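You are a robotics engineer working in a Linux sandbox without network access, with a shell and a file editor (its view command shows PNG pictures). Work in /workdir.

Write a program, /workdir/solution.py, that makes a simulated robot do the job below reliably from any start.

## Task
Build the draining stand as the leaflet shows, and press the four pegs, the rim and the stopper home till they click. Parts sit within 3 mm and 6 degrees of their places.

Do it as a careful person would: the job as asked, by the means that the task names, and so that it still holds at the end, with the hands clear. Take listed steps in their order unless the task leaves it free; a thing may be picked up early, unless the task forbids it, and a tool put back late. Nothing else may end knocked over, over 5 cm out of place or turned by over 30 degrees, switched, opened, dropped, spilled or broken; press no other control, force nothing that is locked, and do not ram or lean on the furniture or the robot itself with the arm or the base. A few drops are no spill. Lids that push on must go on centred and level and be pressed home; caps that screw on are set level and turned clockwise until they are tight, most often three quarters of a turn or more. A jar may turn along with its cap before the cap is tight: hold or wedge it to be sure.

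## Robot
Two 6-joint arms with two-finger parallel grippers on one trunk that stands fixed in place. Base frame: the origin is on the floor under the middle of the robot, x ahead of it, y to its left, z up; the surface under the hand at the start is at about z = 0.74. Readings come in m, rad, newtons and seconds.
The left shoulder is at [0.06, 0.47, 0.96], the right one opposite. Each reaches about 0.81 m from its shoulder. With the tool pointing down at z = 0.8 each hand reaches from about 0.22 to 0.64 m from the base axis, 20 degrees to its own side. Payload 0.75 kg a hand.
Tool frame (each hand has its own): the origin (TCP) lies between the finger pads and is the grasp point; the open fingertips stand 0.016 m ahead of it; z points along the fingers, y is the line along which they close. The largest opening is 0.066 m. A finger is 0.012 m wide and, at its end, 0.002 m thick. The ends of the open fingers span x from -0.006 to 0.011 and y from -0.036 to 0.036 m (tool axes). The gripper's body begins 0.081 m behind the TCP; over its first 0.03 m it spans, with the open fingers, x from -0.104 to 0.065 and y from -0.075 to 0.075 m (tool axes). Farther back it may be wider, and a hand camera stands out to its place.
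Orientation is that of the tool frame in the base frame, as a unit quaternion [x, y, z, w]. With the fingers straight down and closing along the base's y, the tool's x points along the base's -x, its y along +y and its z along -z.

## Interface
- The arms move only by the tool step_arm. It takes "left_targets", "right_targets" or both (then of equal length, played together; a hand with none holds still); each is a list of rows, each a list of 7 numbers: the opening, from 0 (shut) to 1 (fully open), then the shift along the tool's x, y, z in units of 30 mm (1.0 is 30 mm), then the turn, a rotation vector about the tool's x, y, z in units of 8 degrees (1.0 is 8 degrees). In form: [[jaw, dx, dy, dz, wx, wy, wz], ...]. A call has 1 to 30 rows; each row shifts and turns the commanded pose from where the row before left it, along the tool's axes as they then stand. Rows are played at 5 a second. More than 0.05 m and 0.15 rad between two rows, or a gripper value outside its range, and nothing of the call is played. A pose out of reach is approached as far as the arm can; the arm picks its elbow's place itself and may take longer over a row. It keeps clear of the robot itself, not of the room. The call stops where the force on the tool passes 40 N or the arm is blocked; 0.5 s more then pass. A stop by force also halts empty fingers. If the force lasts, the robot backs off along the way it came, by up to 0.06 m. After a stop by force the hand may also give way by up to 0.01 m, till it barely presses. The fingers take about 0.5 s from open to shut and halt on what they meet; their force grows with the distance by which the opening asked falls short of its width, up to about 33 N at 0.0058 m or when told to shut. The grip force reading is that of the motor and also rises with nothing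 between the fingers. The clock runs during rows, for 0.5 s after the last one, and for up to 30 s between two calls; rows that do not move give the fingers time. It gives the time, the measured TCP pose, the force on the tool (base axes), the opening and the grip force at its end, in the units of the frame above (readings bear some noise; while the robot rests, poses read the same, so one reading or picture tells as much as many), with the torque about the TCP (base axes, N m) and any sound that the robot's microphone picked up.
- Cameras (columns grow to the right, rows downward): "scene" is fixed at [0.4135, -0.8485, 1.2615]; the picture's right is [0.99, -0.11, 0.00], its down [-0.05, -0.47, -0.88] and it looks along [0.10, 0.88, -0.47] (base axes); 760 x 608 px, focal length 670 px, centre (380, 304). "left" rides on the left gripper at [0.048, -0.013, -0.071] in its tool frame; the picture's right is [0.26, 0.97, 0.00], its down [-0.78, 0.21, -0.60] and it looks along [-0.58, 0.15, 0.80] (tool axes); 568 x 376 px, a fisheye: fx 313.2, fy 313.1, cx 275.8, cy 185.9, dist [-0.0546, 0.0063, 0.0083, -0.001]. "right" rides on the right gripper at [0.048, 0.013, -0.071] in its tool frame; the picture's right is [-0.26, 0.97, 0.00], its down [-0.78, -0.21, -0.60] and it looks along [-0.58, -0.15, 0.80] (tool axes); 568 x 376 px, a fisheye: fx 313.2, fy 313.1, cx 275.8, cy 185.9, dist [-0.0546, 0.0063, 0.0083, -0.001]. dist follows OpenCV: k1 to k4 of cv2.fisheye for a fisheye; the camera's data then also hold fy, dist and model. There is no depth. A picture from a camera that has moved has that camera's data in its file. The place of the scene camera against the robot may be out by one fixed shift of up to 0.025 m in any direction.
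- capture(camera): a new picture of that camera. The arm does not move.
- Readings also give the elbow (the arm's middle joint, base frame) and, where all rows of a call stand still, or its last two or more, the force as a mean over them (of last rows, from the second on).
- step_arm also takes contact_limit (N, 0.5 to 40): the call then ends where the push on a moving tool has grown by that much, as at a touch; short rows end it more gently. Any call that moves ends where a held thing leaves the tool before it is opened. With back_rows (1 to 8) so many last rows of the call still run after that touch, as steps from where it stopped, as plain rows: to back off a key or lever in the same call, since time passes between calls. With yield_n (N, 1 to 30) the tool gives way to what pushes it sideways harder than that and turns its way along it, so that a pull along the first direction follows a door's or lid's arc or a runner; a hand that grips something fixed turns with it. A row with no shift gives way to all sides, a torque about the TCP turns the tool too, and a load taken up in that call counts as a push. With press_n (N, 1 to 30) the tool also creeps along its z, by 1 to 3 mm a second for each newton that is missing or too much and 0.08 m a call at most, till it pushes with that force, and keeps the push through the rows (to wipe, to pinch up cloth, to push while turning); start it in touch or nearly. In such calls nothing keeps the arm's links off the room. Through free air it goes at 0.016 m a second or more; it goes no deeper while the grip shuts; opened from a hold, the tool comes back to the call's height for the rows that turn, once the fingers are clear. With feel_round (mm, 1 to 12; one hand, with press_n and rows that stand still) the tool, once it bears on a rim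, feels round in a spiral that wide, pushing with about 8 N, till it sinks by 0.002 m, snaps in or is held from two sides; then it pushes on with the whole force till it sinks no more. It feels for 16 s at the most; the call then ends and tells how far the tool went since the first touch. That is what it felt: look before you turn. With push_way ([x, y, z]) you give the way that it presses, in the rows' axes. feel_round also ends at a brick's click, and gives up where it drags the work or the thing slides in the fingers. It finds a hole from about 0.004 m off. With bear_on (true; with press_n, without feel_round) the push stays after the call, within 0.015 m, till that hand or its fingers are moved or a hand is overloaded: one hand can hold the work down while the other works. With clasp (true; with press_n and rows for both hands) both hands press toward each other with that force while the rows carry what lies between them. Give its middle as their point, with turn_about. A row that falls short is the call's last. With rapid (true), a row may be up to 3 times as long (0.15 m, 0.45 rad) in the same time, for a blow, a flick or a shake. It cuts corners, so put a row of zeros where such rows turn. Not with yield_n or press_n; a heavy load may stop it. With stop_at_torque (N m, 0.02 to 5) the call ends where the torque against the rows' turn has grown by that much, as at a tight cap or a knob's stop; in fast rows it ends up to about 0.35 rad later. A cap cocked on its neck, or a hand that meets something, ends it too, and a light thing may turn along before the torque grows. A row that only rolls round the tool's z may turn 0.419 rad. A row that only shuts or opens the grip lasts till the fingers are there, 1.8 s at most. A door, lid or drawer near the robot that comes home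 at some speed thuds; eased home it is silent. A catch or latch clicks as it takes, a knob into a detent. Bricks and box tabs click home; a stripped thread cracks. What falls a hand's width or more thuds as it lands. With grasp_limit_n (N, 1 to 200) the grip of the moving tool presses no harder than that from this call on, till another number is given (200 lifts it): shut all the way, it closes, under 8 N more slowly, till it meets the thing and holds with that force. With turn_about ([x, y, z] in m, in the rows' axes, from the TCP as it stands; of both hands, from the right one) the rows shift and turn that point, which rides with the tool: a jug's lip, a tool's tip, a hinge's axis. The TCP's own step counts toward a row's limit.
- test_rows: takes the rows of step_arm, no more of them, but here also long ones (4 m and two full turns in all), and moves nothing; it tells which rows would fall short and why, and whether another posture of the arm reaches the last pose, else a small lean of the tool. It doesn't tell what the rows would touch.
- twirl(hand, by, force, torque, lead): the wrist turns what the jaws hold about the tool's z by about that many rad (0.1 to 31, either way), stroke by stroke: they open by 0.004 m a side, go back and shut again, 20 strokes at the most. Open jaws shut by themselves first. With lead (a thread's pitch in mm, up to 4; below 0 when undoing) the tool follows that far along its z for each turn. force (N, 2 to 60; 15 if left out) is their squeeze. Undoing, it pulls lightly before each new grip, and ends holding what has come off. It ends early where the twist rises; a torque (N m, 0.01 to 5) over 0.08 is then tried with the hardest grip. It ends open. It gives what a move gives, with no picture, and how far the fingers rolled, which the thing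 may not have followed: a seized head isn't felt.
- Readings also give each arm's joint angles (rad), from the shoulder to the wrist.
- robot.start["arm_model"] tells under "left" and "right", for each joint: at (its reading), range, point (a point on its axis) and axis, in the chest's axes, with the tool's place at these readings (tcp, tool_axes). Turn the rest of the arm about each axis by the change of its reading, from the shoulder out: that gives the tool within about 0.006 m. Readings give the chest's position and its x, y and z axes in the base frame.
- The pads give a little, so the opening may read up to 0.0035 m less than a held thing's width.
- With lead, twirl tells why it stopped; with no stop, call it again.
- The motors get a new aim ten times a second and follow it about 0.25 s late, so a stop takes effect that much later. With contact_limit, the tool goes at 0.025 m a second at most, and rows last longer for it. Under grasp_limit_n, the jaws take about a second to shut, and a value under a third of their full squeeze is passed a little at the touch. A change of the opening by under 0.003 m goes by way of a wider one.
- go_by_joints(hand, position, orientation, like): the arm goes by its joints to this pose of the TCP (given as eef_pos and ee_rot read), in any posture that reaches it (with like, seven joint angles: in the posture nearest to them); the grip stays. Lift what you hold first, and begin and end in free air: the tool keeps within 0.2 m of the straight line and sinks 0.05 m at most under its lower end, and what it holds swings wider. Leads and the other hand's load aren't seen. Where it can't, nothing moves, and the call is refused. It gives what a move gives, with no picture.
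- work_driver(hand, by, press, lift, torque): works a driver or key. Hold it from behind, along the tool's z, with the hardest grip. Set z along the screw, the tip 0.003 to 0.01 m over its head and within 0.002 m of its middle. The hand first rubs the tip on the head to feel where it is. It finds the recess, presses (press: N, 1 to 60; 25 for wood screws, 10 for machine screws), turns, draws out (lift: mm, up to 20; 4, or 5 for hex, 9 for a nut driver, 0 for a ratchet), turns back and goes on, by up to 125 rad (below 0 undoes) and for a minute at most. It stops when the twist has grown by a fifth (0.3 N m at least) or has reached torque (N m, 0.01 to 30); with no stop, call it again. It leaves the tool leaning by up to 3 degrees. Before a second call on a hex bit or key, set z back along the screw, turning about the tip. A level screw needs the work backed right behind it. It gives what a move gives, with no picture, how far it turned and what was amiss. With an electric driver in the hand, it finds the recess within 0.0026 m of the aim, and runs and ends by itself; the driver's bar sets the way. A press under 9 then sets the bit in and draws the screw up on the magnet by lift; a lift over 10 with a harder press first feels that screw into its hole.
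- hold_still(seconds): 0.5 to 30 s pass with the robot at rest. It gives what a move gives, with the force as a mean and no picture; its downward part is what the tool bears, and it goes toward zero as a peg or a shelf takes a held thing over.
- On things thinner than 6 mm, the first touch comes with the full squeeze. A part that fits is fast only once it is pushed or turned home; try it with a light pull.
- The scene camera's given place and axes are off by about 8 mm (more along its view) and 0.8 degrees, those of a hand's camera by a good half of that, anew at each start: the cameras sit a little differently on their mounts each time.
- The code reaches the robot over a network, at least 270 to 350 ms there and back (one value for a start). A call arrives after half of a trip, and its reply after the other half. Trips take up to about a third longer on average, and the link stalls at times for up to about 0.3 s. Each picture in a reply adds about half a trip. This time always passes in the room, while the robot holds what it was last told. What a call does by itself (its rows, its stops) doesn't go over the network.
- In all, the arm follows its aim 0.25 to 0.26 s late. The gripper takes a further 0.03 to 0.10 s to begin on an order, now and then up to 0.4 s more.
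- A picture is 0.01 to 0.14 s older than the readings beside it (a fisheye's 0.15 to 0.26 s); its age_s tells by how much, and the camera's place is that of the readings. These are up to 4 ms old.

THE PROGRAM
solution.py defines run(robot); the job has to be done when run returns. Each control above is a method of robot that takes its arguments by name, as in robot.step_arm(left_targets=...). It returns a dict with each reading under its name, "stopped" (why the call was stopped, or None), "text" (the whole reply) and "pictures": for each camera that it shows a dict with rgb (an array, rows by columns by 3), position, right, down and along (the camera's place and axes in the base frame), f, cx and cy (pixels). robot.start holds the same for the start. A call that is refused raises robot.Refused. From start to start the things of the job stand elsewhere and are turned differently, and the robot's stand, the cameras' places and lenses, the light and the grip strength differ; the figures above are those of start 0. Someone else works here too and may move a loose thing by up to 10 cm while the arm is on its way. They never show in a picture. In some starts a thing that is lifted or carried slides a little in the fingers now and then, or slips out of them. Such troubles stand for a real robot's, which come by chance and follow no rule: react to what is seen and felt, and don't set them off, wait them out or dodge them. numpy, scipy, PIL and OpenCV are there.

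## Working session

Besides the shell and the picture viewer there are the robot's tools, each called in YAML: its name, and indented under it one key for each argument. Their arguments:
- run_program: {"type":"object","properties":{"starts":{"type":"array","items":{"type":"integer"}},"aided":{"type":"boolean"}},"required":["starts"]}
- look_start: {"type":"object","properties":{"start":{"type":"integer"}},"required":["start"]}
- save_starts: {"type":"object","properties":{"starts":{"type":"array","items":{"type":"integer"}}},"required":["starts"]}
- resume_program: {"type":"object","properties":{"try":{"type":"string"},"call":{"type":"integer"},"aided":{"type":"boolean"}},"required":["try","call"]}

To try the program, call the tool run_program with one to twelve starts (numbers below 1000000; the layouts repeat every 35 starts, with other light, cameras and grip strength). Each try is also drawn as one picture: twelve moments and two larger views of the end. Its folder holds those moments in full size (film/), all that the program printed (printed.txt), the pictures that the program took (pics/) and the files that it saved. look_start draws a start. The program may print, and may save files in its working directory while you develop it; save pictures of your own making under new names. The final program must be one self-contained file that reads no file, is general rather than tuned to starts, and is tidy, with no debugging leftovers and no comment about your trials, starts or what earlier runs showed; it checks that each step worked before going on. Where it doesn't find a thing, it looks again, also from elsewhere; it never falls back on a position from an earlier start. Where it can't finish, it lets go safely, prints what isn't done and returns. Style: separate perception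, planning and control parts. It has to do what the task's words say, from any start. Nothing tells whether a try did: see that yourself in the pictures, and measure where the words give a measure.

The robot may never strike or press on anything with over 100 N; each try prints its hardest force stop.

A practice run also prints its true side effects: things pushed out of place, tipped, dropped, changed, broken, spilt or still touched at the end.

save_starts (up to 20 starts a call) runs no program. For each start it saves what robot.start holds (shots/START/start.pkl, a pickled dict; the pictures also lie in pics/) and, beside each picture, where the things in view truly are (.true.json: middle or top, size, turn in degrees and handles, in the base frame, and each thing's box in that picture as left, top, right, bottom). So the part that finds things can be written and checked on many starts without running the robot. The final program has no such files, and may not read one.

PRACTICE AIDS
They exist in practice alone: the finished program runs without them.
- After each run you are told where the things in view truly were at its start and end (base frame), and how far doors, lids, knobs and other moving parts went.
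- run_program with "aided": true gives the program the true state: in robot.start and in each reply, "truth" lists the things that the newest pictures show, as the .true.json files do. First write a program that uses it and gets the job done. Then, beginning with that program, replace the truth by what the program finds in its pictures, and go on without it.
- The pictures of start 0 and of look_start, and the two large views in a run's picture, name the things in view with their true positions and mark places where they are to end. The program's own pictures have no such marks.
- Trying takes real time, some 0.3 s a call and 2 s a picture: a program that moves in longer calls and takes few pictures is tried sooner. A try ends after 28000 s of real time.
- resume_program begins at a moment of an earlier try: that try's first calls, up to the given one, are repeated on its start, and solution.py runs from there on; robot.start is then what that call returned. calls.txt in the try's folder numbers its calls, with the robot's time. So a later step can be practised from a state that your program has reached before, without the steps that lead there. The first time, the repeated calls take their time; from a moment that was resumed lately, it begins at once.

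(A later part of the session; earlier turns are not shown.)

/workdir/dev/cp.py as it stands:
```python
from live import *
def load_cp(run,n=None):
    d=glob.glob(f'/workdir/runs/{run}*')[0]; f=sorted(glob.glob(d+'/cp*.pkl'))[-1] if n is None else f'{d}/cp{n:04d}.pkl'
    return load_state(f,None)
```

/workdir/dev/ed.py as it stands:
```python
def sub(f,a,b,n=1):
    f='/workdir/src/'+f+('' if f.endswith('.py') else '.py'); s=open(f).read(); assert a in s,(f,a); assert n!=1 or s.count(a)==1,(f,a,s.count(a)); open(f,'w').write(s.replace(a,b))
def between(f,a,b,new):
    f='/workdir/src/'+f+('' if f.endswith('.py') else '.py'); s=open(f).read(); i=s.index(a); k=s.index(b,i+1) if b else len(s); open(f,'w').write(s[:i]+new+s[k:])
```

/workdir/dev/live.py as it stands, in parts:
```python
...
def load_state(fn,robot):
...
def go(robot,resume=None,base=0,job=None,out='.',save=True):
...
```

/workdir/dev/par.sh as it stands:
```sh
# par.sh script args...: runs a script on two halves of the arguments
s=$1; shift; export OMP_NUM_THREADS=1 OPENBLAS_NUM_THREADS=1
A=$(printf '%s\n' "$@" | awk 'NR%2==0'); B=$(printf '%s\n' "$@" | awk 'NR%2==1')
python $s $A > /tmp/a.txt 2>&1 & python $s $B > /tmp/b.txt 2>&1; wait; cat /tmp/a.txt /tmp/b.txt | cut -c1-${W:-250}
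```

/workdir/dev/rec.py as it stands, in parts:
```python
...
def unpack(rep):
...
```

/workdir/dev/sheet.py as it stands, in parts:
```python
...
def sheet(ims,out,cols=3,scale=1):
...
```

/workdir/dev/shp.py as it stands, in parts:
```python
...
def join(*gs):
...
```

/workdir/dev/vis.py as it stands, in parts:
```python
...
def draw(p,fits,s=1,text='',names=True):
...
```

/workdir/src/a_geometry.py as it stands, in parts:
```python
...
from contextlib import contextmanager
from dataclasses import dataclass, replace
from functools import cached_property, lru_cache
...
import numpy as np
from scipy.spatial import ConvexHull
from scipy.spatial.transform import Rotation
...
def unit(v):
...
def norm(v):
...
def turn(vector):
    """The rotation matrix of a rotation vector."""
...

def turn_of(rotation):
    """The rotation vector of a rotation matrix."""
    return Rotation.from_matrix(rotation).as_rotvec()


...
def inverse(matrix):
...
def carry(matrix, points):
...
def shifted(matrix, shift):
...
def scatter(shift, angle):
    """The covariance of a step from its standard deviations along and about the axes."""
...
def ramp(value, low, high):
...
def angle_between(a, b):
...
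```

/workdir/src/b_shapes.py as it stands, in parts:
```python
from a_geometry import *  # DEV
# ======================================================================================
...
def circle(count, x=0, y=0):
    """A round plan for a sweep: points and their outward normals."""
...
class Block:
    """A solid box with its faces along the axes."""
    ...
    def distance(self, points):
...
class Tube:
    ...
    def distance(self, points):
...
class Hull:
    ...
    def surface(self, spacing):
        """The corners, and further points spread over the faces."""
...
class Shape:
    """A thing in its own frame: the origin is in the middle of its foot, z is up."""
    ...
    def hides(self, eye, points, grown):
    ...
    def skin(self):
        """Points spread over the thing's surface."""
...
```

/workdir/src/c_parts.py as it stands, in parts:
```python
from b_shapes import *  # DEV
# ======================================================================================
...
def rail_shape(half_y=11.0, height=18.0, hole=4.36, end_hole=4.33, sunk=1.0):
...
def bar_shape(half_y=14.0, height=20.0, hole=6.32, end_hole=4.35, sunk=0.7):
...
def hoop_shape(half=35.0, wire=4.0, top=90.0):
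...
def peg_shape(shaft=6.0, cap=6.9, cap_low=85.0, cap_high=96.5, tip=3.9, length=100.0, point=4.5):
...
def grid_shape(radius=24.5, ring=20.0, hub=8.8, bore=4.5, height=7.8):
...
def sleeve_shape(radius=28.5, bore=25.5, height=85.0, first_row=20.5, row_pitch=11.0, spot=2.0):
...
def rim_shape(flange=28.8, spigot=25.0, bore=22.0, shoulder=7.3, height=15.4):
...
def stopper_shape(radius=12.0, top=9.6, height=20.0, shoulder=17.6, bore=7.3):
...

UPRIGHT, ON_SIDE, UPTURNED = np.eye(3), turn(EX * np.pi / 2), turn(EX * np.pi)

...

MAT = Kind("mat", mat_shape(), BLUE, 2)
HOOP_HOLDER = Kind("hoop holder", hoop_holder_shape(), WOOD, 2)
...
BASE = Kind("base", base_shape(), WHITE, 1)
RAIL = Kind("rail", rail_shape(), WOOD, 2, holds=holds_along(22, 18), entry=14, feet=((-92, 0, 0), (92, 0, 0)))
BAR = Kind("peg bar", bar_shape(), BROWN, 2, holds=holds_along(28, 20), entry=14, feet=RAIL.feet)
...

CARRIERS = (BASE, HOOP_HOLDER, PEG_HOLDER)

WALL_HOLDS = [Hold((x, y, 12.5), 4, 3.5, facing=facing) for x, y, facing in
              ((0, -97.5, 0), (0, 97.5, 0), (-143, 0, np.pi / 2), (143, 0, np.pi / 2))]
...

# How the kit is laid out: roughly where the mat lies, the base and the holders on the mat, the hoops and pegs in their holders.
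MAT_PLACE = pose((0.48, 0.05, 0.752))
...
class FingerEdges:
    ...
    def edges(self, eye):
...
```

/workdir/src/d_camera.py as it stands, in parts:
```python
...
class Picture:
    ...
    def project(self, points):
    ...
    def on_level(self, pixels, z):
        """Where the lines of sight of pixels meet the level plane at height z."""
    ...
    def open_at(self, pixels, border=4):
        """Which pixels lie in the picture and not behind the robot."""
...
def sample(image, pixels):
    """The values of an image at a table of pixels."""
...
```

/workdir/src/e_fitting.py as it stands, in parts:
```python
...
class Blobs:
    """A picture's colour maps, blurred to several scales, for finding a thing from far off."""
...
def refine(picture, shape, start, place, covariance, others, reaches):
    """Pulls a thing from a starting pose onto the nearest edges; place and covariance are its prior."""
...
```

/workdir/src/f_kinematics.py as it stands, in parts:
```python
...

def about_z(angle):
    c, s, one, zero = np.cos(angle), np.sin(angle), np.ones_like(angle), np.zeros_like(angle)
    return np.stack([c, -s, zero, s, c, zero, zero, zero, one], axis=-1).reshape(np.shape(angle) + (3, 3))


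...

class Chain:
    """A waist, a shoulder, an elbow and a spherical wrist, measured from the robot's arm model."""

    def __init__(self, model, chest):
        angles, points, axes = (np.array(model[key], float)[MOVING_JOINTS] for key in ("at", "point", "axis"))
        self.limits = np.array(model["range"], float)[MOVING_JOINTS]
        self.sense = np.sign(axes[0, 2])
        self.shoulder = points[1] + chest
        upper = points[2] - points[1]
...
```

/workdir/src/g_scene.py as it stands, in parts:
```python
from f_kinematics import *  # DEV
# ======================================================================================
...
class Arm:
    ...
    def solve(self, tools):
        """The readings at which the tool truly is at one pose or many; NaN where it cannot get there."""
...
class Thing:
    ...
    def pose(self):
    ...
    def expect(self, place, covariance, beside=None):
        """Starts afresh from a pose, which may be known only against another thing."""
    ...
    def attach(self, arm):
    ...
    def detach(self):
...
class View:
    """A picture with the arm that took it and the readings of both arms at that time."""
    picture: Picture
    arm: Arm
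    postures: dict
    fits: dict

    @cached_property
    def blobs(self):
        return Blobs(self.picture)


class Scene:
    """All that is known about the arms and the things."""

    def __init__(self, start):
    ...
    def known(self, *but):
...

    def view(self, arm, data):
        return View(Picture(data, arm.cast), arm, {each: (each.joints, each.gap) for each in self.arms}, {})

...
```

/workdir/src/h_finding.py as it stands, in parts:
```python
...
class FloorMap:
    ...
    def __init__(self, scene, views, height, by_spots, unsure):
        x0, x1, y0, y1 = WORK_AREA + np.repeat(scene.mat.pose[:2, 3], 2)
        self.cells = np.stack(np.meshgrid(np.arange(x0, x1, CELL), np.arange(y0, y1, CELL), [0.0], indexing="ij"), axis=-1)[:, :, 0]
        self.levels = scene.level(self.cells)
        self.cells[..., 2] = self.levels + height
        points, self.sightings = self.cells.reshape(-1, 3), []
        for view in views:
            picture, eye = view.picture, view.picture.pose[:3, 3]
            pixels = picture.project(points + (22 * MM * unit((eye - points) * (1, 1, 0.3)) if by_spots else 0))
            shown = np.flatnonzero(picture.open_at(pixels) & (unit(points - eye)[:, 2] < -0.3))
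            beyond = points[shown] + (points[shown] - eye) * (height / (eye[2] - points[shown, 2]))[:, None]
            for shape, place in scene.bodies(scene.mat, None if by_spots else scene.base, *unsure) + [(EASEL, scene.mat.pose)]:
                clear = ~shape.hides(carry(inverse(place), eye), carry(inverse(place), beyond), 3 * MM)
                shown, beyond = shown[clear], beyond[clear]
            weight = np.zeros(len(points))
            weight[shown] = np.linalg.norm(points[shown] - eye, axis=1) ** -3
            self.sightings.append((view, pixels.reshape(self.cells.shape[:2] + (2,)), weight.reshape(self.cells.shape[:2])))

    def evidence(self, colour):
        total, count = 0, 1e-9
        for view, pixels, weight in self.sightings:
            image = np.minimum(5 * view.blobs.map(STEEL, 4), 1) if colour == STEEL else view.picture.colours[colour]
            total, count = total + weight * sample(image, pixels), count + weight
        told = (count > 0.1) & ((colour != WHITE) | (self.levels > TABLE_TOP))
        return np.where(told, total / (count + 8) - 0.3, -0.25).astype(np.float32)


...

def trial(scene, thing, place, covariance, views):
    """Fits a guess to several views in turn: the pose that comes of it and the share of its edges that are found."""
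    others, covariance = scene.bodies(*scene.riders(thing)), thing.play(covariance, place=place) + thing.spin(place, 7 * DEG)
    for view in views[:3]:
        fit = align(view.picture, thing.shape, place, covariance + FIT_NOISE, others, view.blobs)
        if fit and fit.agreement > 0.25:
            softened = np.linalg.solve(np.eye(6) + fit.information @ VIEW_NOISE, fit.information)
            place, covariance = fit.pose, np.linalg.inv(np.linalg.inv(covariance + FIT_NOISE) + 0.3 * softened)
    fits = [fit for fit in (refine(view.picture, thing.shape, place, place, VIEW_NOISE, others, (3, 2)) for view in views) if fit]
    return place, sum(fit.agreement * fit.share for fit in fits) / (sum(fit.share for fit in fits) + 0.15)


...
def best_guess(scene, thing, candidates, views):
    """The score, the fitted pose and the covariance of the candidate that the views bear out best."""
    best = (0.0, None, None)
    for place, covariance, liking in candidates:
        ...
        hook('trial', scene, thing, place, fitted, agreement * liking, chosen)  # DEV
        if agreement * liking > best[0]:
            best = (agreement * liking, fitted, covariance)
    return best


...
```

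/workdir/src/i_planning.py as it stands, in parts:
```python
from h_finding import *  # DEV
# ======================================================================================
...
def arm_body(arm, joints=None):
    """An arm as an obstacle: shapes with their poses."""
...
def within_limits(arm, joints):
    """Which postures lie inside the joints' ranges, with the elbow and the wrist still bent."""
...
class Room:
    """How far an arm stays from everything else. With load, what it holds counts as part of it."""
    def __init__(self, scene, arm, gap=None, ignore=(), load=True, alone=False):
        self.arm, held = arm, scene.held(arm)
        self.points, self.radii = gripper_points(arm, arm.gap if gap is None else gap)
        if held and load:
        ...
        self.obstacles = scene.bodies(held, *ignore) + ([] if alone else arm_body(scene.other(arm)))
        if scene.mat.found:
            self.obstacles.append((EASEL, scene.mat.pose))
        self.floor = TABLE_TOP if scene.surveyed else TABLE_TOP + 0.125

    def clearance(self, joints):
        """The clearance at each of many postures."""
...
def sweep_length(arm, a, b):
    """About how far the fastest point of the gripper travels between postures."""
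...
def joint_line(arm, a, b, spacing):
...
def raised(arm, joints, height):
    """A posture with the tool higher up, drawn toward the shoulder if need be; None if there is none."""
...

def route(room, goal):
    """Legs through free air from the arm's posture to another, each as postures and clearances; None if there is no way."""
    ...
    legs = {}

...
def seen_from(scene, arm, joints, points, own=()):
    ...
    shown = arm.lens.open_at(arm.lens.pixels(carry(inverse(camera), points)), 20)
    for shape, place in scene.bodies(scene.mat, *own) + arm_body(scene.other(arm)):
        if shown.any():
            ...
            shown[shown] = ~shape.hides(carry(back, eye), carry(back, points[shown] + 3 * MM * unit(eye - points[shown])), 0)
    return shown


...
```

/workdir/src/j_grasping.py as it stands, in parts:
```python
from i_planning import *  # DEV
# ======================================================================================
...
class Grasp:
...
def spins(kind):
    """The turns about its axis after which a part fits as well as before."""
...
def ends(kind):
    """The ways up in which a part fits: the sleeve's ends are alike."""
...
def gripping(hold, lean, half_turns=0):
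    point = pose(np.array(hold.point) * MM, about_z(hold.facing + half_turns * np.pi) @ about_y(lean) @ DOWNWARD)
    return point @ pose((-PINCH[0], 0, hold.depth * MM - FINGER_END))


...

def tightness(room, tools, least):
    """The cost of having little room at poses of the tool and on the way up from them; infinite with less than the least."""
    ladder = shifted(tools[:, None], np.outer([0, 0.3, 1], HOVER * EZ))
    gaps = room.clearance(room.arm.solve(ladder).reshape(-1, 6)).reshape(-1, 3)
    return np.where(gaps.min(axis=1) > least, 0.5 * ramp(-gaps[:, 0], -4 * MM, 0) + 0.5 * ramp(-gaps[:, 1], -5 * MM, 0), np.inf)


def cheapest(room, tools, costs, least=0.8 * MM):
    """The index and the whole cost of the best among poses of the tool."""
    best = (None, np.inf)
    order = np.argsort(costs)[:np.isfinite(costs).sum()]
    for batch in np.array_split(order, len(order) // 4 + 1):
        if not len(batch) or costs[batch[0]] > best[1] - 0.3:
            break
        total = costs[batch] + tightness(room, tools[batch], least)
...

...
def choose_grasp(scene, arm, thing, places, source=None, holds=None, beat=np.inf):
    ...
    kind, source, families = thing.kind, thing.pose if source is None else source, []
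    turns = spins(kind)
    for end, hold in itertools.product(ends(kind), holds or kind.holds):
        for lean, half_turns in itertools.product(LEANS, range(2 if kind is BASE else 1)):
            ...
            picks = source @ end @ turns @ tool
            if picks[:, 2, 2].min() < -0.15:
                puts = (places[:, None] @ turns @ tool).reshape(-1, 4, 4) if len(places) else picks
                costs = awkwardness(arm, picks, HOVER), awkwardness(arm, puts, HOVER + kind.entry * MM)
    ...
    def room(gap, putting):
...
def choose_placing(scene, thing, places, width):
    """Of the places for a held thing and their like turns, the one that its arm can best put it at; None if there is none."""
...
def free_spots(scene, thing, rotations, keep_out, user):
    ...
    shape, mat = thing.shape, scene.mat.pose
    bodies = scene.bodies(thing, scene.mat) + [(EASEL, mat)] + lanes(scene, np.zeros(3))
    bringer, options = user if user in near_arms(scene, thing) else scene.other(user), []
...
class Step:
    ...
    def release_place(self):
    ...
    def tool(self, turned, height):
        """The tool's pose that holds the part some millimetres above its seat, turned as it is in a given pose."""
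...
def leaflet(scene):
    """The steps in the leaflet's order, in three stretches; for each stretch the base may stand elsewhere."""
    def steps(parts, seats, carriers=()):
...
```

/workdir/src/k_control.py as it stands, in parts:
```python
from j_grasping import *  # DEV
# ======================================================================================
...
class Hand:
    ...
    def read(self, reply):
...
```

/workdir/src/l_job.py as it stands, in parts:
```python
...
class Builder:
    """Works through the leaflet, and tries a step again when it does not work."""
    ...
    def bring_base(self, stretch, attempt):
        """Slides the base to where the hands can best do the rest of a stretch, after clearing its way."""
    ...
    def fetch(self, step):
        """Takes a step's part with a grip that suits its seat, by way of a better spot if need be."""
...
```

```bash
cd /workdir/dev; cat > e2.py <<'E'
from ed import *
# geometry: about_* move to the top
between('f_kinematics','def about_z','class Chain','')
sub('a_geometry','def turn_of(','''def about_x(angle):
    return turn(EX * angle)


def about_y(angle):
    c, s, one, zero = np.cos(angle), np.sin(angle), np.ones_like(angle), np.zeros_like(angle)
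    return np.stack([c, zero, s, zero, one, zero, -s, zero, c], axis=-1).reshape(np.shape(angle) + (3, 3))


def about_z(angle):
    c, s, one, zero = np.cos(angle), np.sin(angle), np.ones_like(angle), np.zeros_like(angle)
    return np.stack([c, -s, zero, s, c, zero, zero, zero, one], axis=-1).reshape(np.shape(angle) + (3, 3))


def turn_of(''')
between('c_parts','UPRIGHT, ON_SIDE, UPTURNED =','MAT = Kind','''UPRIGHT, ON_SIDE, UPTURNED = about_x(0), about_x(np.pi / 2), about_x(np.pi)


@dataclass
class Hold:
    """A place to grip a thing: a point on it, the width there, and how far past it the fingertips go.

    The fingers close along the y of the hold's axes. They come down its z, or lean about its y.
    """
    point: tuple
    width: float
    depth: float
    cost: float = 0.0
    axes: np.ndarray = field(default_factory=UPRIGHT.copy)


@dataclass(eq=False)
class Kind:
    """A kind of thing. folds: how often it looks the same in a turn about z (0: round)."""
    name: str
    shape: Shape
    colour: int
    folds: int
    rests: tuple = (UPRIGHT,)           # how it may lie on a level surface, the handiest way first
    holds: tuple = ()
    fallen_holds: tuple = ()            # further ones, for when it does not stand upright
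    entry: float = 0.0                  # mm from where it first meets its seat to where it is home
    clicks: bool = False
    feet: tuple = ((0, 0, 0),)          # the points that have to meet the seat
    drop: float = 0.0                   # mm above its seat at which the fingers have no more room and let go
    topples: float = 0.0                # a tilt from which it falls upright, if it cannot be turned back otherwise

    @property
    def round(self):
        return self.folds in (0, 18)


def bar_kind(name, shape, colour):
    """A bar is gripped across, best in its middle; by its top alone where it lies close to the mat's edge."""
    width, height = 2 * shape.high[1] / MM, shape.high[2] / MM
    holds = (*(Hold((x, 0, height / 2 + 1), width, 5, abs(x) / 25) for x in (0, -14, 14, -28, 28, -42, 42)),
             *(Hold((x, 0, height - 1.5), width, 2.5, 1.2 + abs(x) / 20) for x in (0, -14, 14)))
    fallen = tuple(Hold((x, -side * (width / 2 - 4), height / 2), height, 3, abs(x) / 25, about_x(side * np.pi / 2))
                   for x in (0, -28, 28) for side in (1, -1))
    return Kind(name, shape, colour, 2, (UPRIGHT, ON_SIDE), holds, fallen, 14, feet=((-92, 0, 0), (92, 0, 0)), topples=40 * DEG)


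def hoop_kind():
    """A hoop is gripped at its top; a fallen one by a leg, or else anywhere round its wire."""
    holds = tuple(Hold((0, 0, 86), 8, 7, abs(roll) / 70, about_x(roll * DEG)) for roll in (0, -18, 18, -32, 32))
    leg = about_y(np.pi / 2)
    stations = (((35, 0, 50), leg, 1.0), ((35, 0, 22), leg, 1.6), ((24.7, 0, 75.7), about_y(np.pi / 4), 1.6), ((0, 0, 86), UPRIGHT, 1.6))
    fallen = (*(Hold(point, 8, 2.5, cost, axes @ about_x(k * np.pi / 4)) for point, axes, cost in stations for k in range(8)),
              *(Hold((35, 0, 50), 8, -0.5, 1.2, leg @ about_x(side * np.pi / 2)) for side in (1, -1)))
    return Kind("hoop", hoop_shape(), GREEN, 2, (ON_SIDE,), holds, fallen, 17.5, feet=((-35, 0, 0), (35, 0, 0)))


''')
between('c_parts','RAIL = Kind','CARRIERS =','''RAIL, BAR, HOOP = bar_kind("rail", rail_shape(), WOOD), bar_kind("peg bar", bar_shape(), BROWN), hoop_kind()
PEG = Kind("peg", peg_shape(), WOOD, 0, (ON_SIDE,), (Hold((0, 0, 91), 13.8, 4), Hold((0, 0, 74), 12, 4, 0.2)),
           (Hold((0, 0, 74), 12, 0.5, 0.6), *(Hold((0, 0, z), 12, 3, 1.0) for z in (55, 35, 15))), 16, True)
GRID = Kind("grid", grid_shape(), GREEN, 0, holds=(Hold((0, 0, 4.8), 49, 2.5), Hold((0, 0, 7.3), 49, 2.5, 0.3)), entry=14, drop=11.5)
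SLEEVE = Kind("sleeve", sleeve_shape(), STEEL, 18, (UPRIGHT, ON_SIDE), (Hold((0, 0, 72), 57, 6), Hold((0, 0, 52), 57, 6, 0.3)), entry=14)
RIM = Kind("rim", rim_shape(), GREEN, 0, (UPRIGHT, UPTURNED), (Hold((0, 0, 12), 57.6, 3),), (Hold((0, 0, 11), 57.6, 1),), 7.5, True, topples=72 * DEG)
STOPPER = Kind("stopper", stopper_shape(), BLACK, 0, (UPRIGHT, ON_SIDE, UPTURNED), (Hold((0, 0, 12), 24, 4),), entry=14, clicks=True)

''')
between('c_parts','WALL_HOLDS =','# How the kit is laid out','''WALL_HOLDS = [Hold((x, y, 12.5), 4, 3.5, axes=about_z(facing)) for x, y, facing in
              ((0, -97.5, 0), (0, 97.5, 0), (-143, 0, np.pi / 2), (143, 0, np.pi / 2))]

# In the mat's frame: the room that the leaflet on its easel may take up, the wall, the side table and the table's front edge.
EASEL = Shape([], [Block(150, 215, -12, 70, 365), Block(130, 215, -12, 290, 385)])
SURROUNDINGS = (EASEL, Shape([], [Block(900, 100, -12, 900, 0, 702)]), Shape([], [Block(500, 200, -12, 130, 350, -785)]))
TABLE_FRONT = -0.18

''')
sub('a_geometry','from dataclasses import dataclass, replace','from dataclasses import dataclass, field, replace')
sub('i_planning','''        if scene.mat.found:
            self.obstacles.append((EASEL, scene.mat.pose))
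''','''        self.obstacles += scene.surroundings()
''')
sub('g_scene','''    def view(self, arm, data):''','''    def surroundings(self):
        return [(shape, self.mat.pose) for shape in SURROUNDINGS if self.mat.found]

    def view(self, arm, data):''')
sub('h_finding','+ [(EASEL, scene.mat.pose)]:','+ scene.surroundings():')
sub('j_grasping','+ [(EASEL, mat)] +','+ scene.surroundings() +')
sub('j_grasping','about_z(hold.facing + half_turns * np.pi) @ about_y(lean)','hold.axes @ about_z(half_turns * np.pi) @ about_y(lean)')
between('j_grasping','def tightness','def cheapest','''def tightness(room, tools, least):
    """The cost of having little room at poses of the tool and on the way up from them; infinite with less than the least."""
    def gaps_at(poses, heights):
        ladder = shifted(poses[:, None], np.outer(heights, HOVER * EZ))
        return room.clearance(room.arm.solve(ladder).reshape(-1, 6)).reshape(len(poses), -1)

    gaps = gaps_at(tools, (0, 0.3, 1))
    fine = gaps.min(axis=1) > least
    if fine.any():
        fine[fine] = gaps_at(tools[fine], (0.15, 0.47, 0.65, 0.82)).min(axis=1) > least
    return np.where(fine, 0.5 * ramp(-gaps[:, 0], -4 * MM, 0) + 0.5 * ramp(-gaps[:, 1], -5 * MM, 0), np.inf)


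''')
sub('j_grasping','''    turns = spins(kind)
    for end, hold in itertools.product(ends(kind), holds or kind.holds):''','''    turns = spins(kind)
    for end, hold in itertools.product(ends(kind), holds or kind.holds + kind.fallen_holds * bool(source[2, 2] < 0.95)):''')
sub('j_grasping','''            if picks[:, 2, 2].min() < -0.15:
''','''            picks = picks[(picks[:, 2, 2] < -0.15) & (np.abs(picks[:, 2, 1]) < 0.75)]
            if len(picks):
''')
E
python e2.py; grep -n "turn(EZ \*\|turn(EX\|turn(EY" ../src/*.py | cut -c1-140 | wc -l; W=420 bash par.sh t7.py 009_start29 012_start99
```

```text
10
start99 47s <peg b r0.1 to 466,-465> <stopp r0.0 to 344,-189> [-115,0 r0.6] rai l0.7 <rail l1.7 to 349,261> rai l0.3 hoo l1.5 hoo l1.1 hoo l0.6 hoo l0.5 hoo l0.3 hoo l0.1 <stopp r0.0 to 418,-314> [-0,-130 l1.6] gri r0.4 sle r0.0 rim r0.0 sto r0.3 peg r0.0 peg r0.2 peg r0.1 peg r0.0 peg r0.0
start29 27s <peg b r0.1 to 467,-463> <stopp r0.0 to 343,-187> [-115,0 r0.6] rai l0.7 rai l2.3 hoo l1.5 hoo l1.1 hoo l0.6 hoo l0.5 hoo l0.3 hoo l0.1 <stopp r0.0 to 418,-313> [-0,-130 l1.6] gri r0.4 sle r0.0 rim r0.0 sto r0.6 peg r0.0 peg r0.2 peg r0.1 peg r0.0 peg r0.0
```

```bash
cd /workdir/dev; cat > e3.py <<'E'
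from ed import *
sub('i_planning','''        self.arm, held = arm, scene.held(arm)
''','''        self.scene, self.arm, held = scene, arm, scene.held(arm)
''')
between('i_planning','def route(room, goal):','# =====','''def hazards(scene, thing, postures):
    """How much harm the fall of a held thing would do at each of some postures: from high up, onto other things or off the table."""
    places = thing.holder.tool(postures) @ thing.unknown.value
    middles = places[:, :3, :3] @ thing.shape.middle + places[:, :3, 3]
    fall = np.maximum((places[:, 2, :3] @ thing.shape.skin[::4].T).min(axis=1) + places[:, 2, 3] - MAT_TOP, 0)
    below = middles * (1, 1, 0) + (MAT_TOP + 10 * MM) * EZ
    nearest = np.min([shape.bounds.distance(carry(inverse(place), below)) for shape, place in scene.bodies(thing, scene.mat)], axis=0)
    inland = carry(inverse(scene.mat.pose), middles)[:, 0] - TABLE_FRONT
    return 1 + fall / 0.02 + 3 * ramp(-nearest, -0.05, 0) + 20 * ramp(-inland, -0.07 - fall, 0)


def risks(scene, thing, ways):
    """The hazards of a held thing, summed along each of some ways."""
    lines = np.linspace(ways[:, :-1], ways[:, 1:], 7, axis=2)
    lengths = sweep_length(thing.holder, lines[:, :, :-1], lines[:, :, 1:])
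    halfway = (lines[:, :, :-1] + lines[:, :, 1:]) / 2
    return np.sum(lengths * hazards(scene, thing, halfway.reshape(-1, 6)).reshape(lengths.shape), axis=(1, 2)) \\
        + 0.05 * np.count_nonzero(lengths[:, :, 0], axis=1)


def low_points(room, thing, goal, random, count=150):
    """Free postures beside the straight way of a held thing, in which it is turned as at the start, as at the goal or in between."""
    arm, middle = room.arm, carry(thing.unknown.value, thing.shape.middle)
    shares = random.uniform(0.1, 0.9, (count, 1))
    turned = arm.tool(arm.joints + np.clip(shares + random.integers(-1, 2, (count, 1)), 0, 1) * (goal - arm.joints))[:, :3, :3]
    points = thing.middle + shares * (carry(arm.tool(goal), middle) - thing.middle) + random.normal((0, 0, 0.015), (0.06, 0.05, 0.02), (count, 3))
    postures = arm.solve(pose(points - turned @ middle, turned))
    postures = postures[within_limits(arm, postures)]
    return postures[room.clearance(postures) > TRAVEL_ROOM] if len(postures) else postures


def ways_to(room, goal):
    """Ways to a posture, each by five postures: the simple ones first or, with a load, those on which its fall would do least harm."""
    arm, start, held, random = room.arm, room.arm.joints, room.scene.held(room.arm), np.random.default_rng(0)
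    ups, downs = ([end] + [q for q in (raised(arm, end, h) for h in (0.025, 0.05, 0.1, 0.16)) if q is not None] for end in (start, goal))
    pairs = sorted(itertools.product(range(len(ups)), range(len(downs))), key=sum)
    ways = [(start, ups[i], ups[i], downs[k], goal) for i, k in pairs]
    for attempt in range(60):
        up, down = ups[random.integers(len(ups))], downs[random.integers(len(downs))]
        via = up + random.uniform(0, 1, 6) * (down - up) + random.normal(0, 0.1 + attempt / 150, 6) - (0, 0.35, -0.25, 0, 0, 0)
        ways += [(start, up, via, down, goal)] * bool(within_limits(arm, via))
    if not held:
        return np.array(ways)
    ways = np.array(ways + [(start, ups[i], via, downs[k], goal) for via in low_points(room, held, goal, random) for i, k in pairs[:6]])
    return ways[np.argsort(risks(room.scene, held, ways))]


def route(room, goal):
    """Legs through free air from the arm's posture to another, each as postures and clearances; None if there is no way."""
    arm, ends, legs = room.arm, np.array([room.arm.joints, goal]), {}
    at_ends = np.minimum(room.clearance(ends), TRAVEL_ROOM)

    def leg(a, b):
        key = (a.tobytes(), b.tobytes())
        if key not in legs:
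            line = joint_line(arm, a, b, 14 * MM)
            need = np.min([at_end + 0.25 * np.maximum(sweep_length(arm, line, end) - 20 * MM, 0) for end, at_end in zip(ends, at_ends)], axis=0)
            room_left = room.clearance(line)
            legs[key] = (line, room_left) if np.all(room_left > np.minimum(need, TRAVEL_ROOM) - 2.5 * MM) else None
        return legs[key]

    for way in ways_to(room, goal):
        stretches = [(a, b) for a, b in zip(way, way[1:]) if norm(a - b) > 1e-6]
        if all(leg(a, b) for a, b in stretches):
            return [leg(a, b) for a, b in stretches]
    return None


''')
E
python e3.py; cat > t8.py <<'E'
"""plans a whole build offline and draws the carrying ways"""
from live import *
import t7,i_planning
class H(t7.FakeHandler):
    def go(s,t,g,tool_of):
        S=s.S; a=g.arm; a.joints=a.solve(t.pose@g.tool); a.gap=g.width; t.attach(a); a.joints=raised(a,a.joints,0.035)
        goal=tool_of(a); t0=time.time(); legs=route(Room(S,a),goal) if goal is not None else None; dt=time.time()-t0
        if legs is None: s.out.append('NOWAY')
        else:
            line=np.vstack([l for l,_ in legs]); pl=a.tool(line)@t.unknown.value; m=pl[:,:3,:3]@t.shape.middle+pl[:,:3,3]; low=((pl[:,2,:3]@t.shape.skin.T).min(1)+pl[:,2,3]-MAT_TOP)*1e3
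            s.out.append(f'({len(legs)} h{low.max():.0f} {dt:.1f}s)'); s.lines.append((t.kind.name,m,low,[(x.shape,x.pose) for x in S.known(S.mat,t)]))
        t.detach(); a.joints=a.solve(pose((0.27, 0.46 * a.side, 1.02), DOWNWARD)); a.gap=OPENING
    def put_aside(s,t,g,pl):
        def goal(a):
            p=choose_placing(s.S,t,pl[None],a.gap); return None if p is None else a.solve(shifted(p,.035*EZ)@inverse(t.unknown.value))
        s.go(t,g,goal); super().put_aside(t,g,pl)
    def take(s,t,g):
        super().take(t,g); st=next(x for x in s.B.steps() if x.part is t)
        def goal(a):
            p=choose_placing(s.S,t,st.release_place[None],a.gap); return None if p is None else a.solve(st.tool(p,t.kind.entry+15))
        s.go(t,g,goal)
for name in sys.argv[1:]:
    S=load_state(f'/tmp/S_{name}.pkl',None); B=Builder.__new__(Builder); B.scene=S; B.stretches=leaflet(S); out=[]; B.handler=h=H(S,out); h.B=B; h.lines=[]
    for a in S.arms: a.joints=a.solve(pose((0.27, 0.46 * a.side, 1.02), DOWNWARD))
    for stretch in B.stretches:
        B.bring_base(stretch,0)
        for st in stretch: B.fetch(st); st.part.expect(st.place,scatter(1e-4,1e-4)); st.part.rests_on=S.base
    print(name[4:],' '.join(out),flush=True); ims=[]
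    for nm,m,low,bodies in h.lines:
        im=np.full((150,360,3),255,np.uint8); f=lambda p:np.c_[180-(p[:,1]-S.mat.pose[1,3])*330,80-(p[:,0]-S.mat.pose[0,3])*330].astype(int)
        cv2.polylines(im,[f(carry(S.mat.pose,np.array([(1,1,0),(1,-1,0),(-1,-1,0),(-1,1,0)])*MAT.shape.high))],True,(255,150,0)); cv2.line(im,(0,139),(360,139),(0,0,0))
        for sh,pl in bodies:
            for u in f(carry(pl,sh.skin[::2])): cv2.circle(im,tuple(u),0,(120,120,120))
        cv2.polylines(im,[f(m)],False,(0,0,255),2); cv2.putText(im,f'{nm} {low.max():.0f}',(2,12),0,.4,(0,0,0)); ims.append(im)
    sheet(ims,f'../v/w{name}.png',4)
E
W=700 bash par.sh t8.py 009_start34 009_start0
```

```text
start0 [-49,0 l0.2] rai l0.8 (2 h71 0.7s) rai l0.1 (2 h45 0.1s) hoo l0.6 (2 h51 0.1s) hoo l0.5 (2 h51 0.1s) hoo l0.3 (2 h51 0.1s) hoo l0.2 (2 h51 0.1s) hoo l0.1 (2 h51 0.1s) hoo l0.1 (2 h52 0.1s) gri r1.1 (2 h51 0.2s) sle r1.1 (3 h67 1.3s) rim r0.4 (2 h125 0.4s) sto r0.0 (2 h37 0.1s) peg l0.0 (2 h51 0.1s) peg r1.6 (3 h74 0.3s) peg r0.9 (2 h81 0.3s) peg r0.5 (2 h70 0.2s) peg r0.3 (2 h55 0.1s)
start34 (3 h73 2.5s) <peg b l0.2 to 494,515> [-98,0 l0.4] rai l0.4 (2 h52 0.2s) rai l0.1 (2 h48 0.2s) hoo l0.6 (2 h49 0.1s) hoo l0.5 (2 h50 0.1s) hoo l0.3 (2 h50 0.1s) hoo l0.2 (2 h52 0.1s) hoo l0.1 (2 h47 0.1s) hoo l0.0 (2 h47 0.1s) (3 h97 0.4s) <peg r1.5 to 399,-160> gri r1.0 (4 h186 0.9s) sle r1.4 (3 h71 0.6s) rim r0.0 (2 h131 0.5s) sto r0.0 (2 h39 0.1s) peg l0.0 (4 h64 2.2s) peg r0.6 (3 h86 1.0s) peg r0.3 (3 h87 1.2s) peg r0.2 (2 h55 0.4s) peg r1.5 (3 h85 0.5s)
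```

View /workdir/v/w009_start34.png

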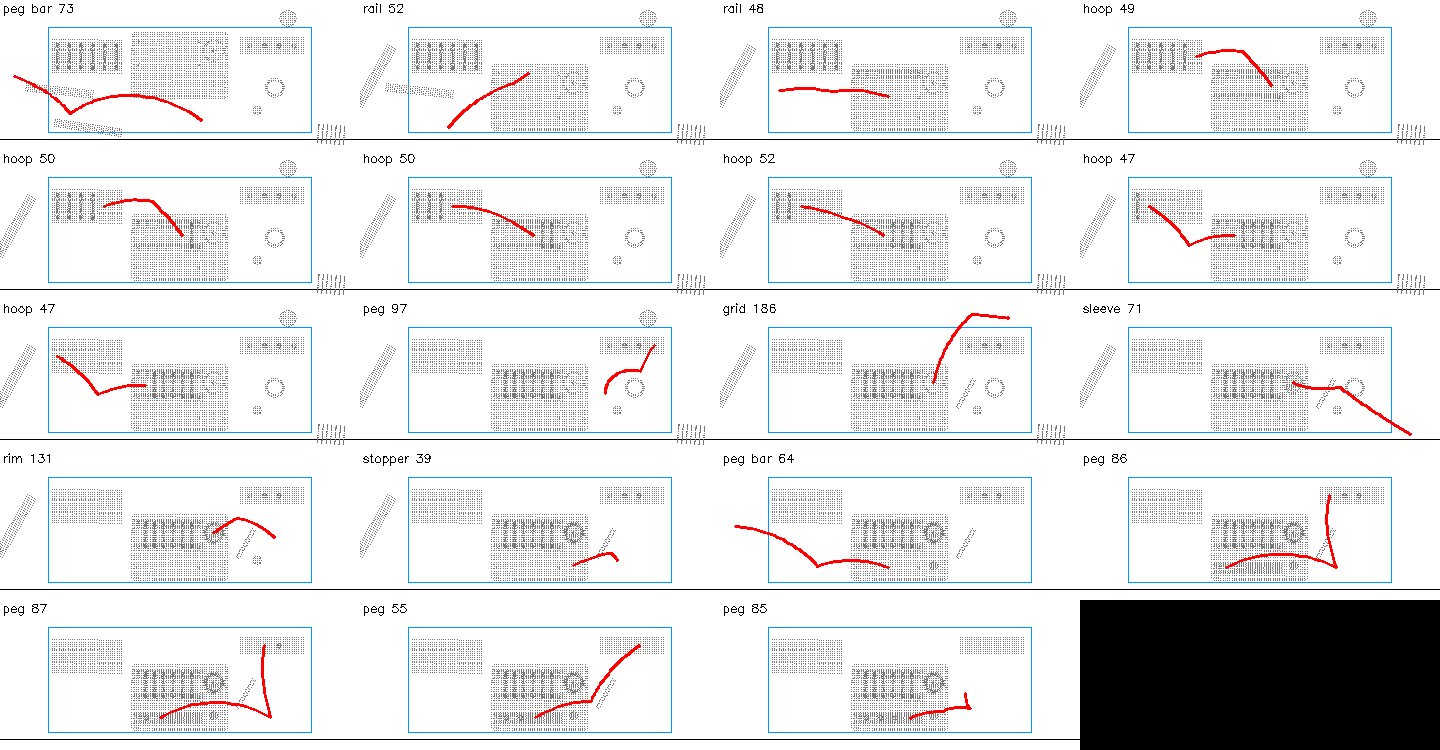

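```bash
cd /workdir/dev; cat > e4.py <<'E'
from ed import *
sub('a_geometry','from scipy.spatial import ConvexHull','from scipy import ndimage\nfrom scipy.spatial import ConvexHull')
between('b_shapes','''    @cached_property
    def skin(self):''',None,'''    def outward(self, points):
        return unit(np.stack([self.distance(points + 1e-4 * e) - self.distance(points - 1e-4 * e) for e in np.eye(3)], axis=1))

    @cached_property
    def skin(self):
        """Points spread over the thing's surface."""
        axes = [np.linspace(a, b, int((b - a) / (7 * MM)) + 2) for a, b in zip(self.low, self.high)]
        points = np.array(list(itertools.product(*axes)))
        points = points[np.abs(self.distance(points)) < 4 * MM]
        for _ in range(2):
            points = points - self.outward(points) * self.distance(points)[:, None]
        return points

    @cached_property
    def colours(self):
        return set(self.edges(np.ones(3)).colour)
''')
sub('g_scene','''        return Blobs(self.picture)
''','''        return Blobs(self.picture)

    def coloured(self, colour):
        """How well each pixel fits a colour; steel is told by its perforations."""
        return np.minimum(5 * self.blobs.map(STEEL, 4), 1) if colour == STEEL else self.picture.colours[colour]
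''')
sub('h_finding','''            image = np.minimum(5 * view.blobs.map(STEEL, 4), 1) if colour == STEEL else view.picture.colours[colour]
            total, count = total + weight * sample(image, pixels), count + weight''','''            total, count = total + weight * sample(view.coloured(colour), pixels), count + weight''')
sub('h_finding','''def trial(scene''','''def hidden(bodies, eye, points, grown):
    """Which points lie behind some bodies."""
    behind = np.zeros(len(points), bool)
    for shape, place in bodies:
        behind[~behind] = shape.hides(carry(inverse(place), eye), carry(inverse(place), points[~behind]), grown)
    return behind


def strays(scene, view, shape):
    """For each pixel: 1 where it has a shape's colour and nothing known accounts for that, 0 where something does, else -1."""
    picture = view.picture
    coloured = (np.max([view.coloured(colour) for colour in shape.colours], axis=0) > 0.5) & (picture.blocked == 0)
    rows, columns = np.nonzero(cv2.dilate(coloured.astype(np.uint8), np.ones((3, 3))))
    ends = picture.on_level(np.c_[columns, rows], TABLE_TOP)
    alike = [body for body in scene.bodies() if body[0].colours & shape.colours] + scene.surroundings()
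    image = np.full(coloured.shape, -1, np.float32)
    image[rows, columns] = (carry(inverse(scene.mat.pose), ends)[:, 0] > TABLE_FRONT) & ~hidden(alike, picture.pose[:3, 3], ends, 2.5 * MM)
    return image


class Cloud:
    """Where in the space over the table several views agree on stray colours of a shape."""

    def __init__(self, scene, views, shape):
        x0, x1, y0, y1 = WORK_AREA + np.repeat(scene.mat.pose[:2, 3], 2)
        self.corner = np.array([x0, y0, TABLE_TOP + CELL / 2])
        size = (np.array([x1 - x0, y1 - y0, 0.13]) / CELL).astype(int)
        images, votes = [strays(scene, view, shape) for view in views], np.zeros(size, np.uint8)
        for view, image in zip(views, images):
            pixels = 2 * np.argwhere(image[::2, ::2] > 0)[:, ::-1]
            for layer in range(size[2]):
                cells = np.rint((view.picture.on_level(pixels, self.corner[2] + layer * CELL) - self.corner) / CELL).astype(int)
                votes[tuple(cells[np.all((cells >= 0) & (cells < size), axis=1)].T)] += 1
        cells = np.argwhere(votes >= 2)
        self.points, total, count = self.corner + cells * CELL, np.zeros(len(cells)), 1
        for view, image in zip(views, images):
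            pixels = view.picture.project(self.points)
            told = view.picture.open_at(pixels)
            told[told] = ~hidden(scene.bodies(), view.picture.pose[:3, 3], self.points[told], 0)
            column, row = np.rint(pixels * told[:, None]).astype(int).T
            total, count = total + told * image[row, column], count + told * np.abs(image[row, column])
        self.strengths, evidence = np.maximum(total / count, 0), np.zeros(size, np.float32)
        evidence[tuple(cells.T)] = self.strengths
        self.blurred = {blur: ndimage.gaussian_filter(evidence, blur) for blur in (0.5, 1.5)}

    def at(self, points, blur):
        return ndimage.map_coordinates(self.blurred[blur], np.moveaxis((points - self.corner) / CELL, -1, 0), order=1)


def fallen_guesses(scene, kind, views):
    """Poses in which a fallen thing may lie, on whatever it has landed; the search anneals from many attitudes at once."""
    shape, cloud, random = kind.shape, Cloud(scene, views, kind.shape), np.random.default_rng(0)
    if cloud.strengths.max(initial=0) < 0.4:
        return []
    skin = random.choice(shape.skin, 50)
    inner, outer = (skin + depth * shape.outward(skin) - shape.middle for depth in (-2 * MM, 7 * MM))
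    attitudes = np.array([about_z(yaw * DEG) @ about_x(tilt * DEG) for tilt in (0, 45, 90, 135, 180) for yaw in range(0, 360, 30)])
    turns = np.repeat(attitudes[:, None], 200, axis=1)
    anchors = random.choice(cloud.points, turns.shape[:2], p=cloud.strengths ** 3 / np.sum(cloud.strengths ** 3))
    middles = anchors - np.einsum("aijk,aik->aij", turns, random.choice(inner, turns.shape[:2]))
    each = np.arange(len(attitudes))[:, None]
    for spread in 0.72 ** np.arange(9):
        filled, around = (cloud.at(middles[:, :, None] + probes @ np.swapaxes(turns, 2, 3), 1.5 if spread > 0.3 else 0.5).mean(axis=2)
                          for probes in (inner, outer[::2]))
        straying = np.linalg.norm(turns - attitudes[:, None], axis=(2, 3)) / np.sqrt(2)
        scores = (filled - 0.4 * around) / (1 + 0.5 * straying ** 2)
        order = np.argsort(-scores, axis=1)[:, np.arange(100) % 5]
        best = scores.max(axis=1), turns[each, order][:, 0], middles[each, order][:, 0]
        noise = random.standard_normal(order.shape + (6,)) * spread * (np.arange(100) >= 5)[:, None]
        turns = Rotation.from_rotvec(0.25 * noise[..., 3:].reshape(-1, 3)).as_matrix().reshape(order.shape + (3, 3)) @ turns[each, order]
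        middles = middles[each, order] + 0.2 * shape.size * noise[..., :3]
    places = pose(best[2] - best[1] @ shape.middle, best[1])
    scores = best[0] * [1 - 0.15 * ramp(unrest(kind, place), 0, 30 * DEG) for place in places]
    chosen = []
    for k in np.argsort(-scores)[:np.sum(scores > 0.7 * scores.max())]:
        if len(chosen) < 16 and not any(same_pose(kind, places[k], other) for other in chosen):
            chosen.append(places[k])
    return [(place, scatter(3 * MM, min(6 * MM / shape.size, 14 * DEG)), 0.97) for place in chosen]


def unrest(kind, place):
    """By what angle a pose differs from the ways in which a thing lies on a level surface."""
    return min(abs(angle_between(place[:3, 2], EZ) - angle_between(rest[:, 2], EZ)) for rest in kind.rests)


def same_pose(kind, a, b):
    """Whether two poses of a thing are about alike."""
    limit = min(8 * MM / kind.shape.size, 20 * DEG)
    return norm(carry(a, kind.shape.middle) - carry(b, kind.shape.middle)) < 6 * MM and angle_between(a[:3, 2], b[:3, 2]) < limit \\
        and (kind.round or abs(a[:3, 0] @ b[:3, 0]) > np.cos(limit))


def taken(scene, thing, place):
    """Whether a pose of a thing is filled by a known thing that looks like it."""
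    points = carry(place, thing.shape.skin[::2])
    return any(np.mean(shape.distance(carry(inverse(other), points)) < 2 * MM) > 0.35
               for shape, other in scene.bodies(thing) if shape.colours & thing.shape.colours)


def trial(scene''')
sub('h_finding','''        if agreement * liking > best[0]:''','''        if agreement * liking > best[0] and not taken(scene, thing, fitted):''')
sub('h_finding','''            for shape, place in scene.bodies(scene.mat, None if by_spots else scene.base, *unsure) + scene.surroundings():
                clear = ~shape.hides(carry(inverse(place), eye), carry(inverse(place), beyond), 3 * MM)
                shown, beyond = shown[clear], beyond[clear]
''','''            shown = shown[~hidden(scene.bodies(scene.mat, None if by_spots else scene.base, *unsure) + scene.surroundings(), eye, beyond, 3 * MM)]
''')
between('i_planning','''    for shape, place in scene.bodies(scene.mat, *own) + arm_body''','''    return shown''','''    bodies = scene.bodies(scene.mat, *own) + arm_body(scene.other(arm))
    shown[shown] = ~hidden(bodies, eye, points[shown] + 3 * MM * unit(eye - points[shown]), 0)
''')
E
python e4.py; cat > t9.py <<'E'
"""t9.py RUN a-b [index]: the finder on the views of some calls"""
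from cp import *
def scene_at(run,a,b,base=0):
    d=glob.glob(f'/workdir/runs/{run}*')[0]; cps=sorted(int(f[-8:-4]) for f in glob.glob(d+'/cp*.pkl')); B=load_cp(run,cps[0]); S=B.scene
    log=rec.read(d+'/log.pkl'); V={}
    for o in rec.read(d+'/obs.pkl'):
        if a<=o['n']<=b and log[o['n']][0]=='capture' and o['n'] not in V:
            arm=S.left if o['arm']=='left' else S.right; v=S.view(arm,rec.unpack(log[o['n']][2])['pictures'][arm.name]); v.picture.pose=o['cam']; v.n=o['n']
            v.picture.blocked=np.unpackbits(o['blocked']).reshape(376,568); V[o['n']]=v; last=o
    for t,e in zip(S.things,last['things']):
        t.found=e[1]; t.unknown.value=e[2]; t.holder=None; t.rests_on=S.base if e[4] else t.rests_on if t.found else None
    return S,list(V.values())
if __name__=='__main__':
    a,b=map(int,sys.argv[2].split('-')); S,V=scene_at(sys.argv[1],a,b)
    t=S.things[int(sys.argv[3])] if len(sys.argv)>3 else next(t for t in S.things if not t.found); t.found=False
    print(len(V),'views',t.kind.name,'last',t.middle*1e3)
    HOOKS[:]=[lambda n,*x: print('  ',carry(x[2],t.shape.middle)*1e3,x[2][:3,2],'->',carry(x[3],t.shape.middle)*1e3,x[3][:3,2],round(x[4],2)) if n=='trial' else None]
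    t0=time.time(); G=fallen_guesses(S,t.kind,V); print('guess time',round(time.time()-t0,1))
    sc,pl,_=best_guess(S,t,G,V); print('best',sc,round(time.time()-t0,1))
    ims=[]
    for v in V[:6]:
        f=refine(v.picture,t.shape,pl,pl,VIEW_NOISE,S.bodies(t),(3,2)) if pl is not None else None
        im=draw(v.picture,{t:f},1,str(v.n)); im[strays(S,v,t.shape)>0,2]=200; ims.append(im)
    sheet(ims,'../v/s.png',3)
E
python t9.py 013_start69 233-242
```

```text
4 views hoop last [543.05 278.52 852.21]
guess time 0.4
   [551.62 260.24 779.59] [ 0.04 -1.   -0.01] -> [551.12 259.43 778.62] [-0.01 -1.    0.01] 0.82
best 0.8245986086924808 0.5
```

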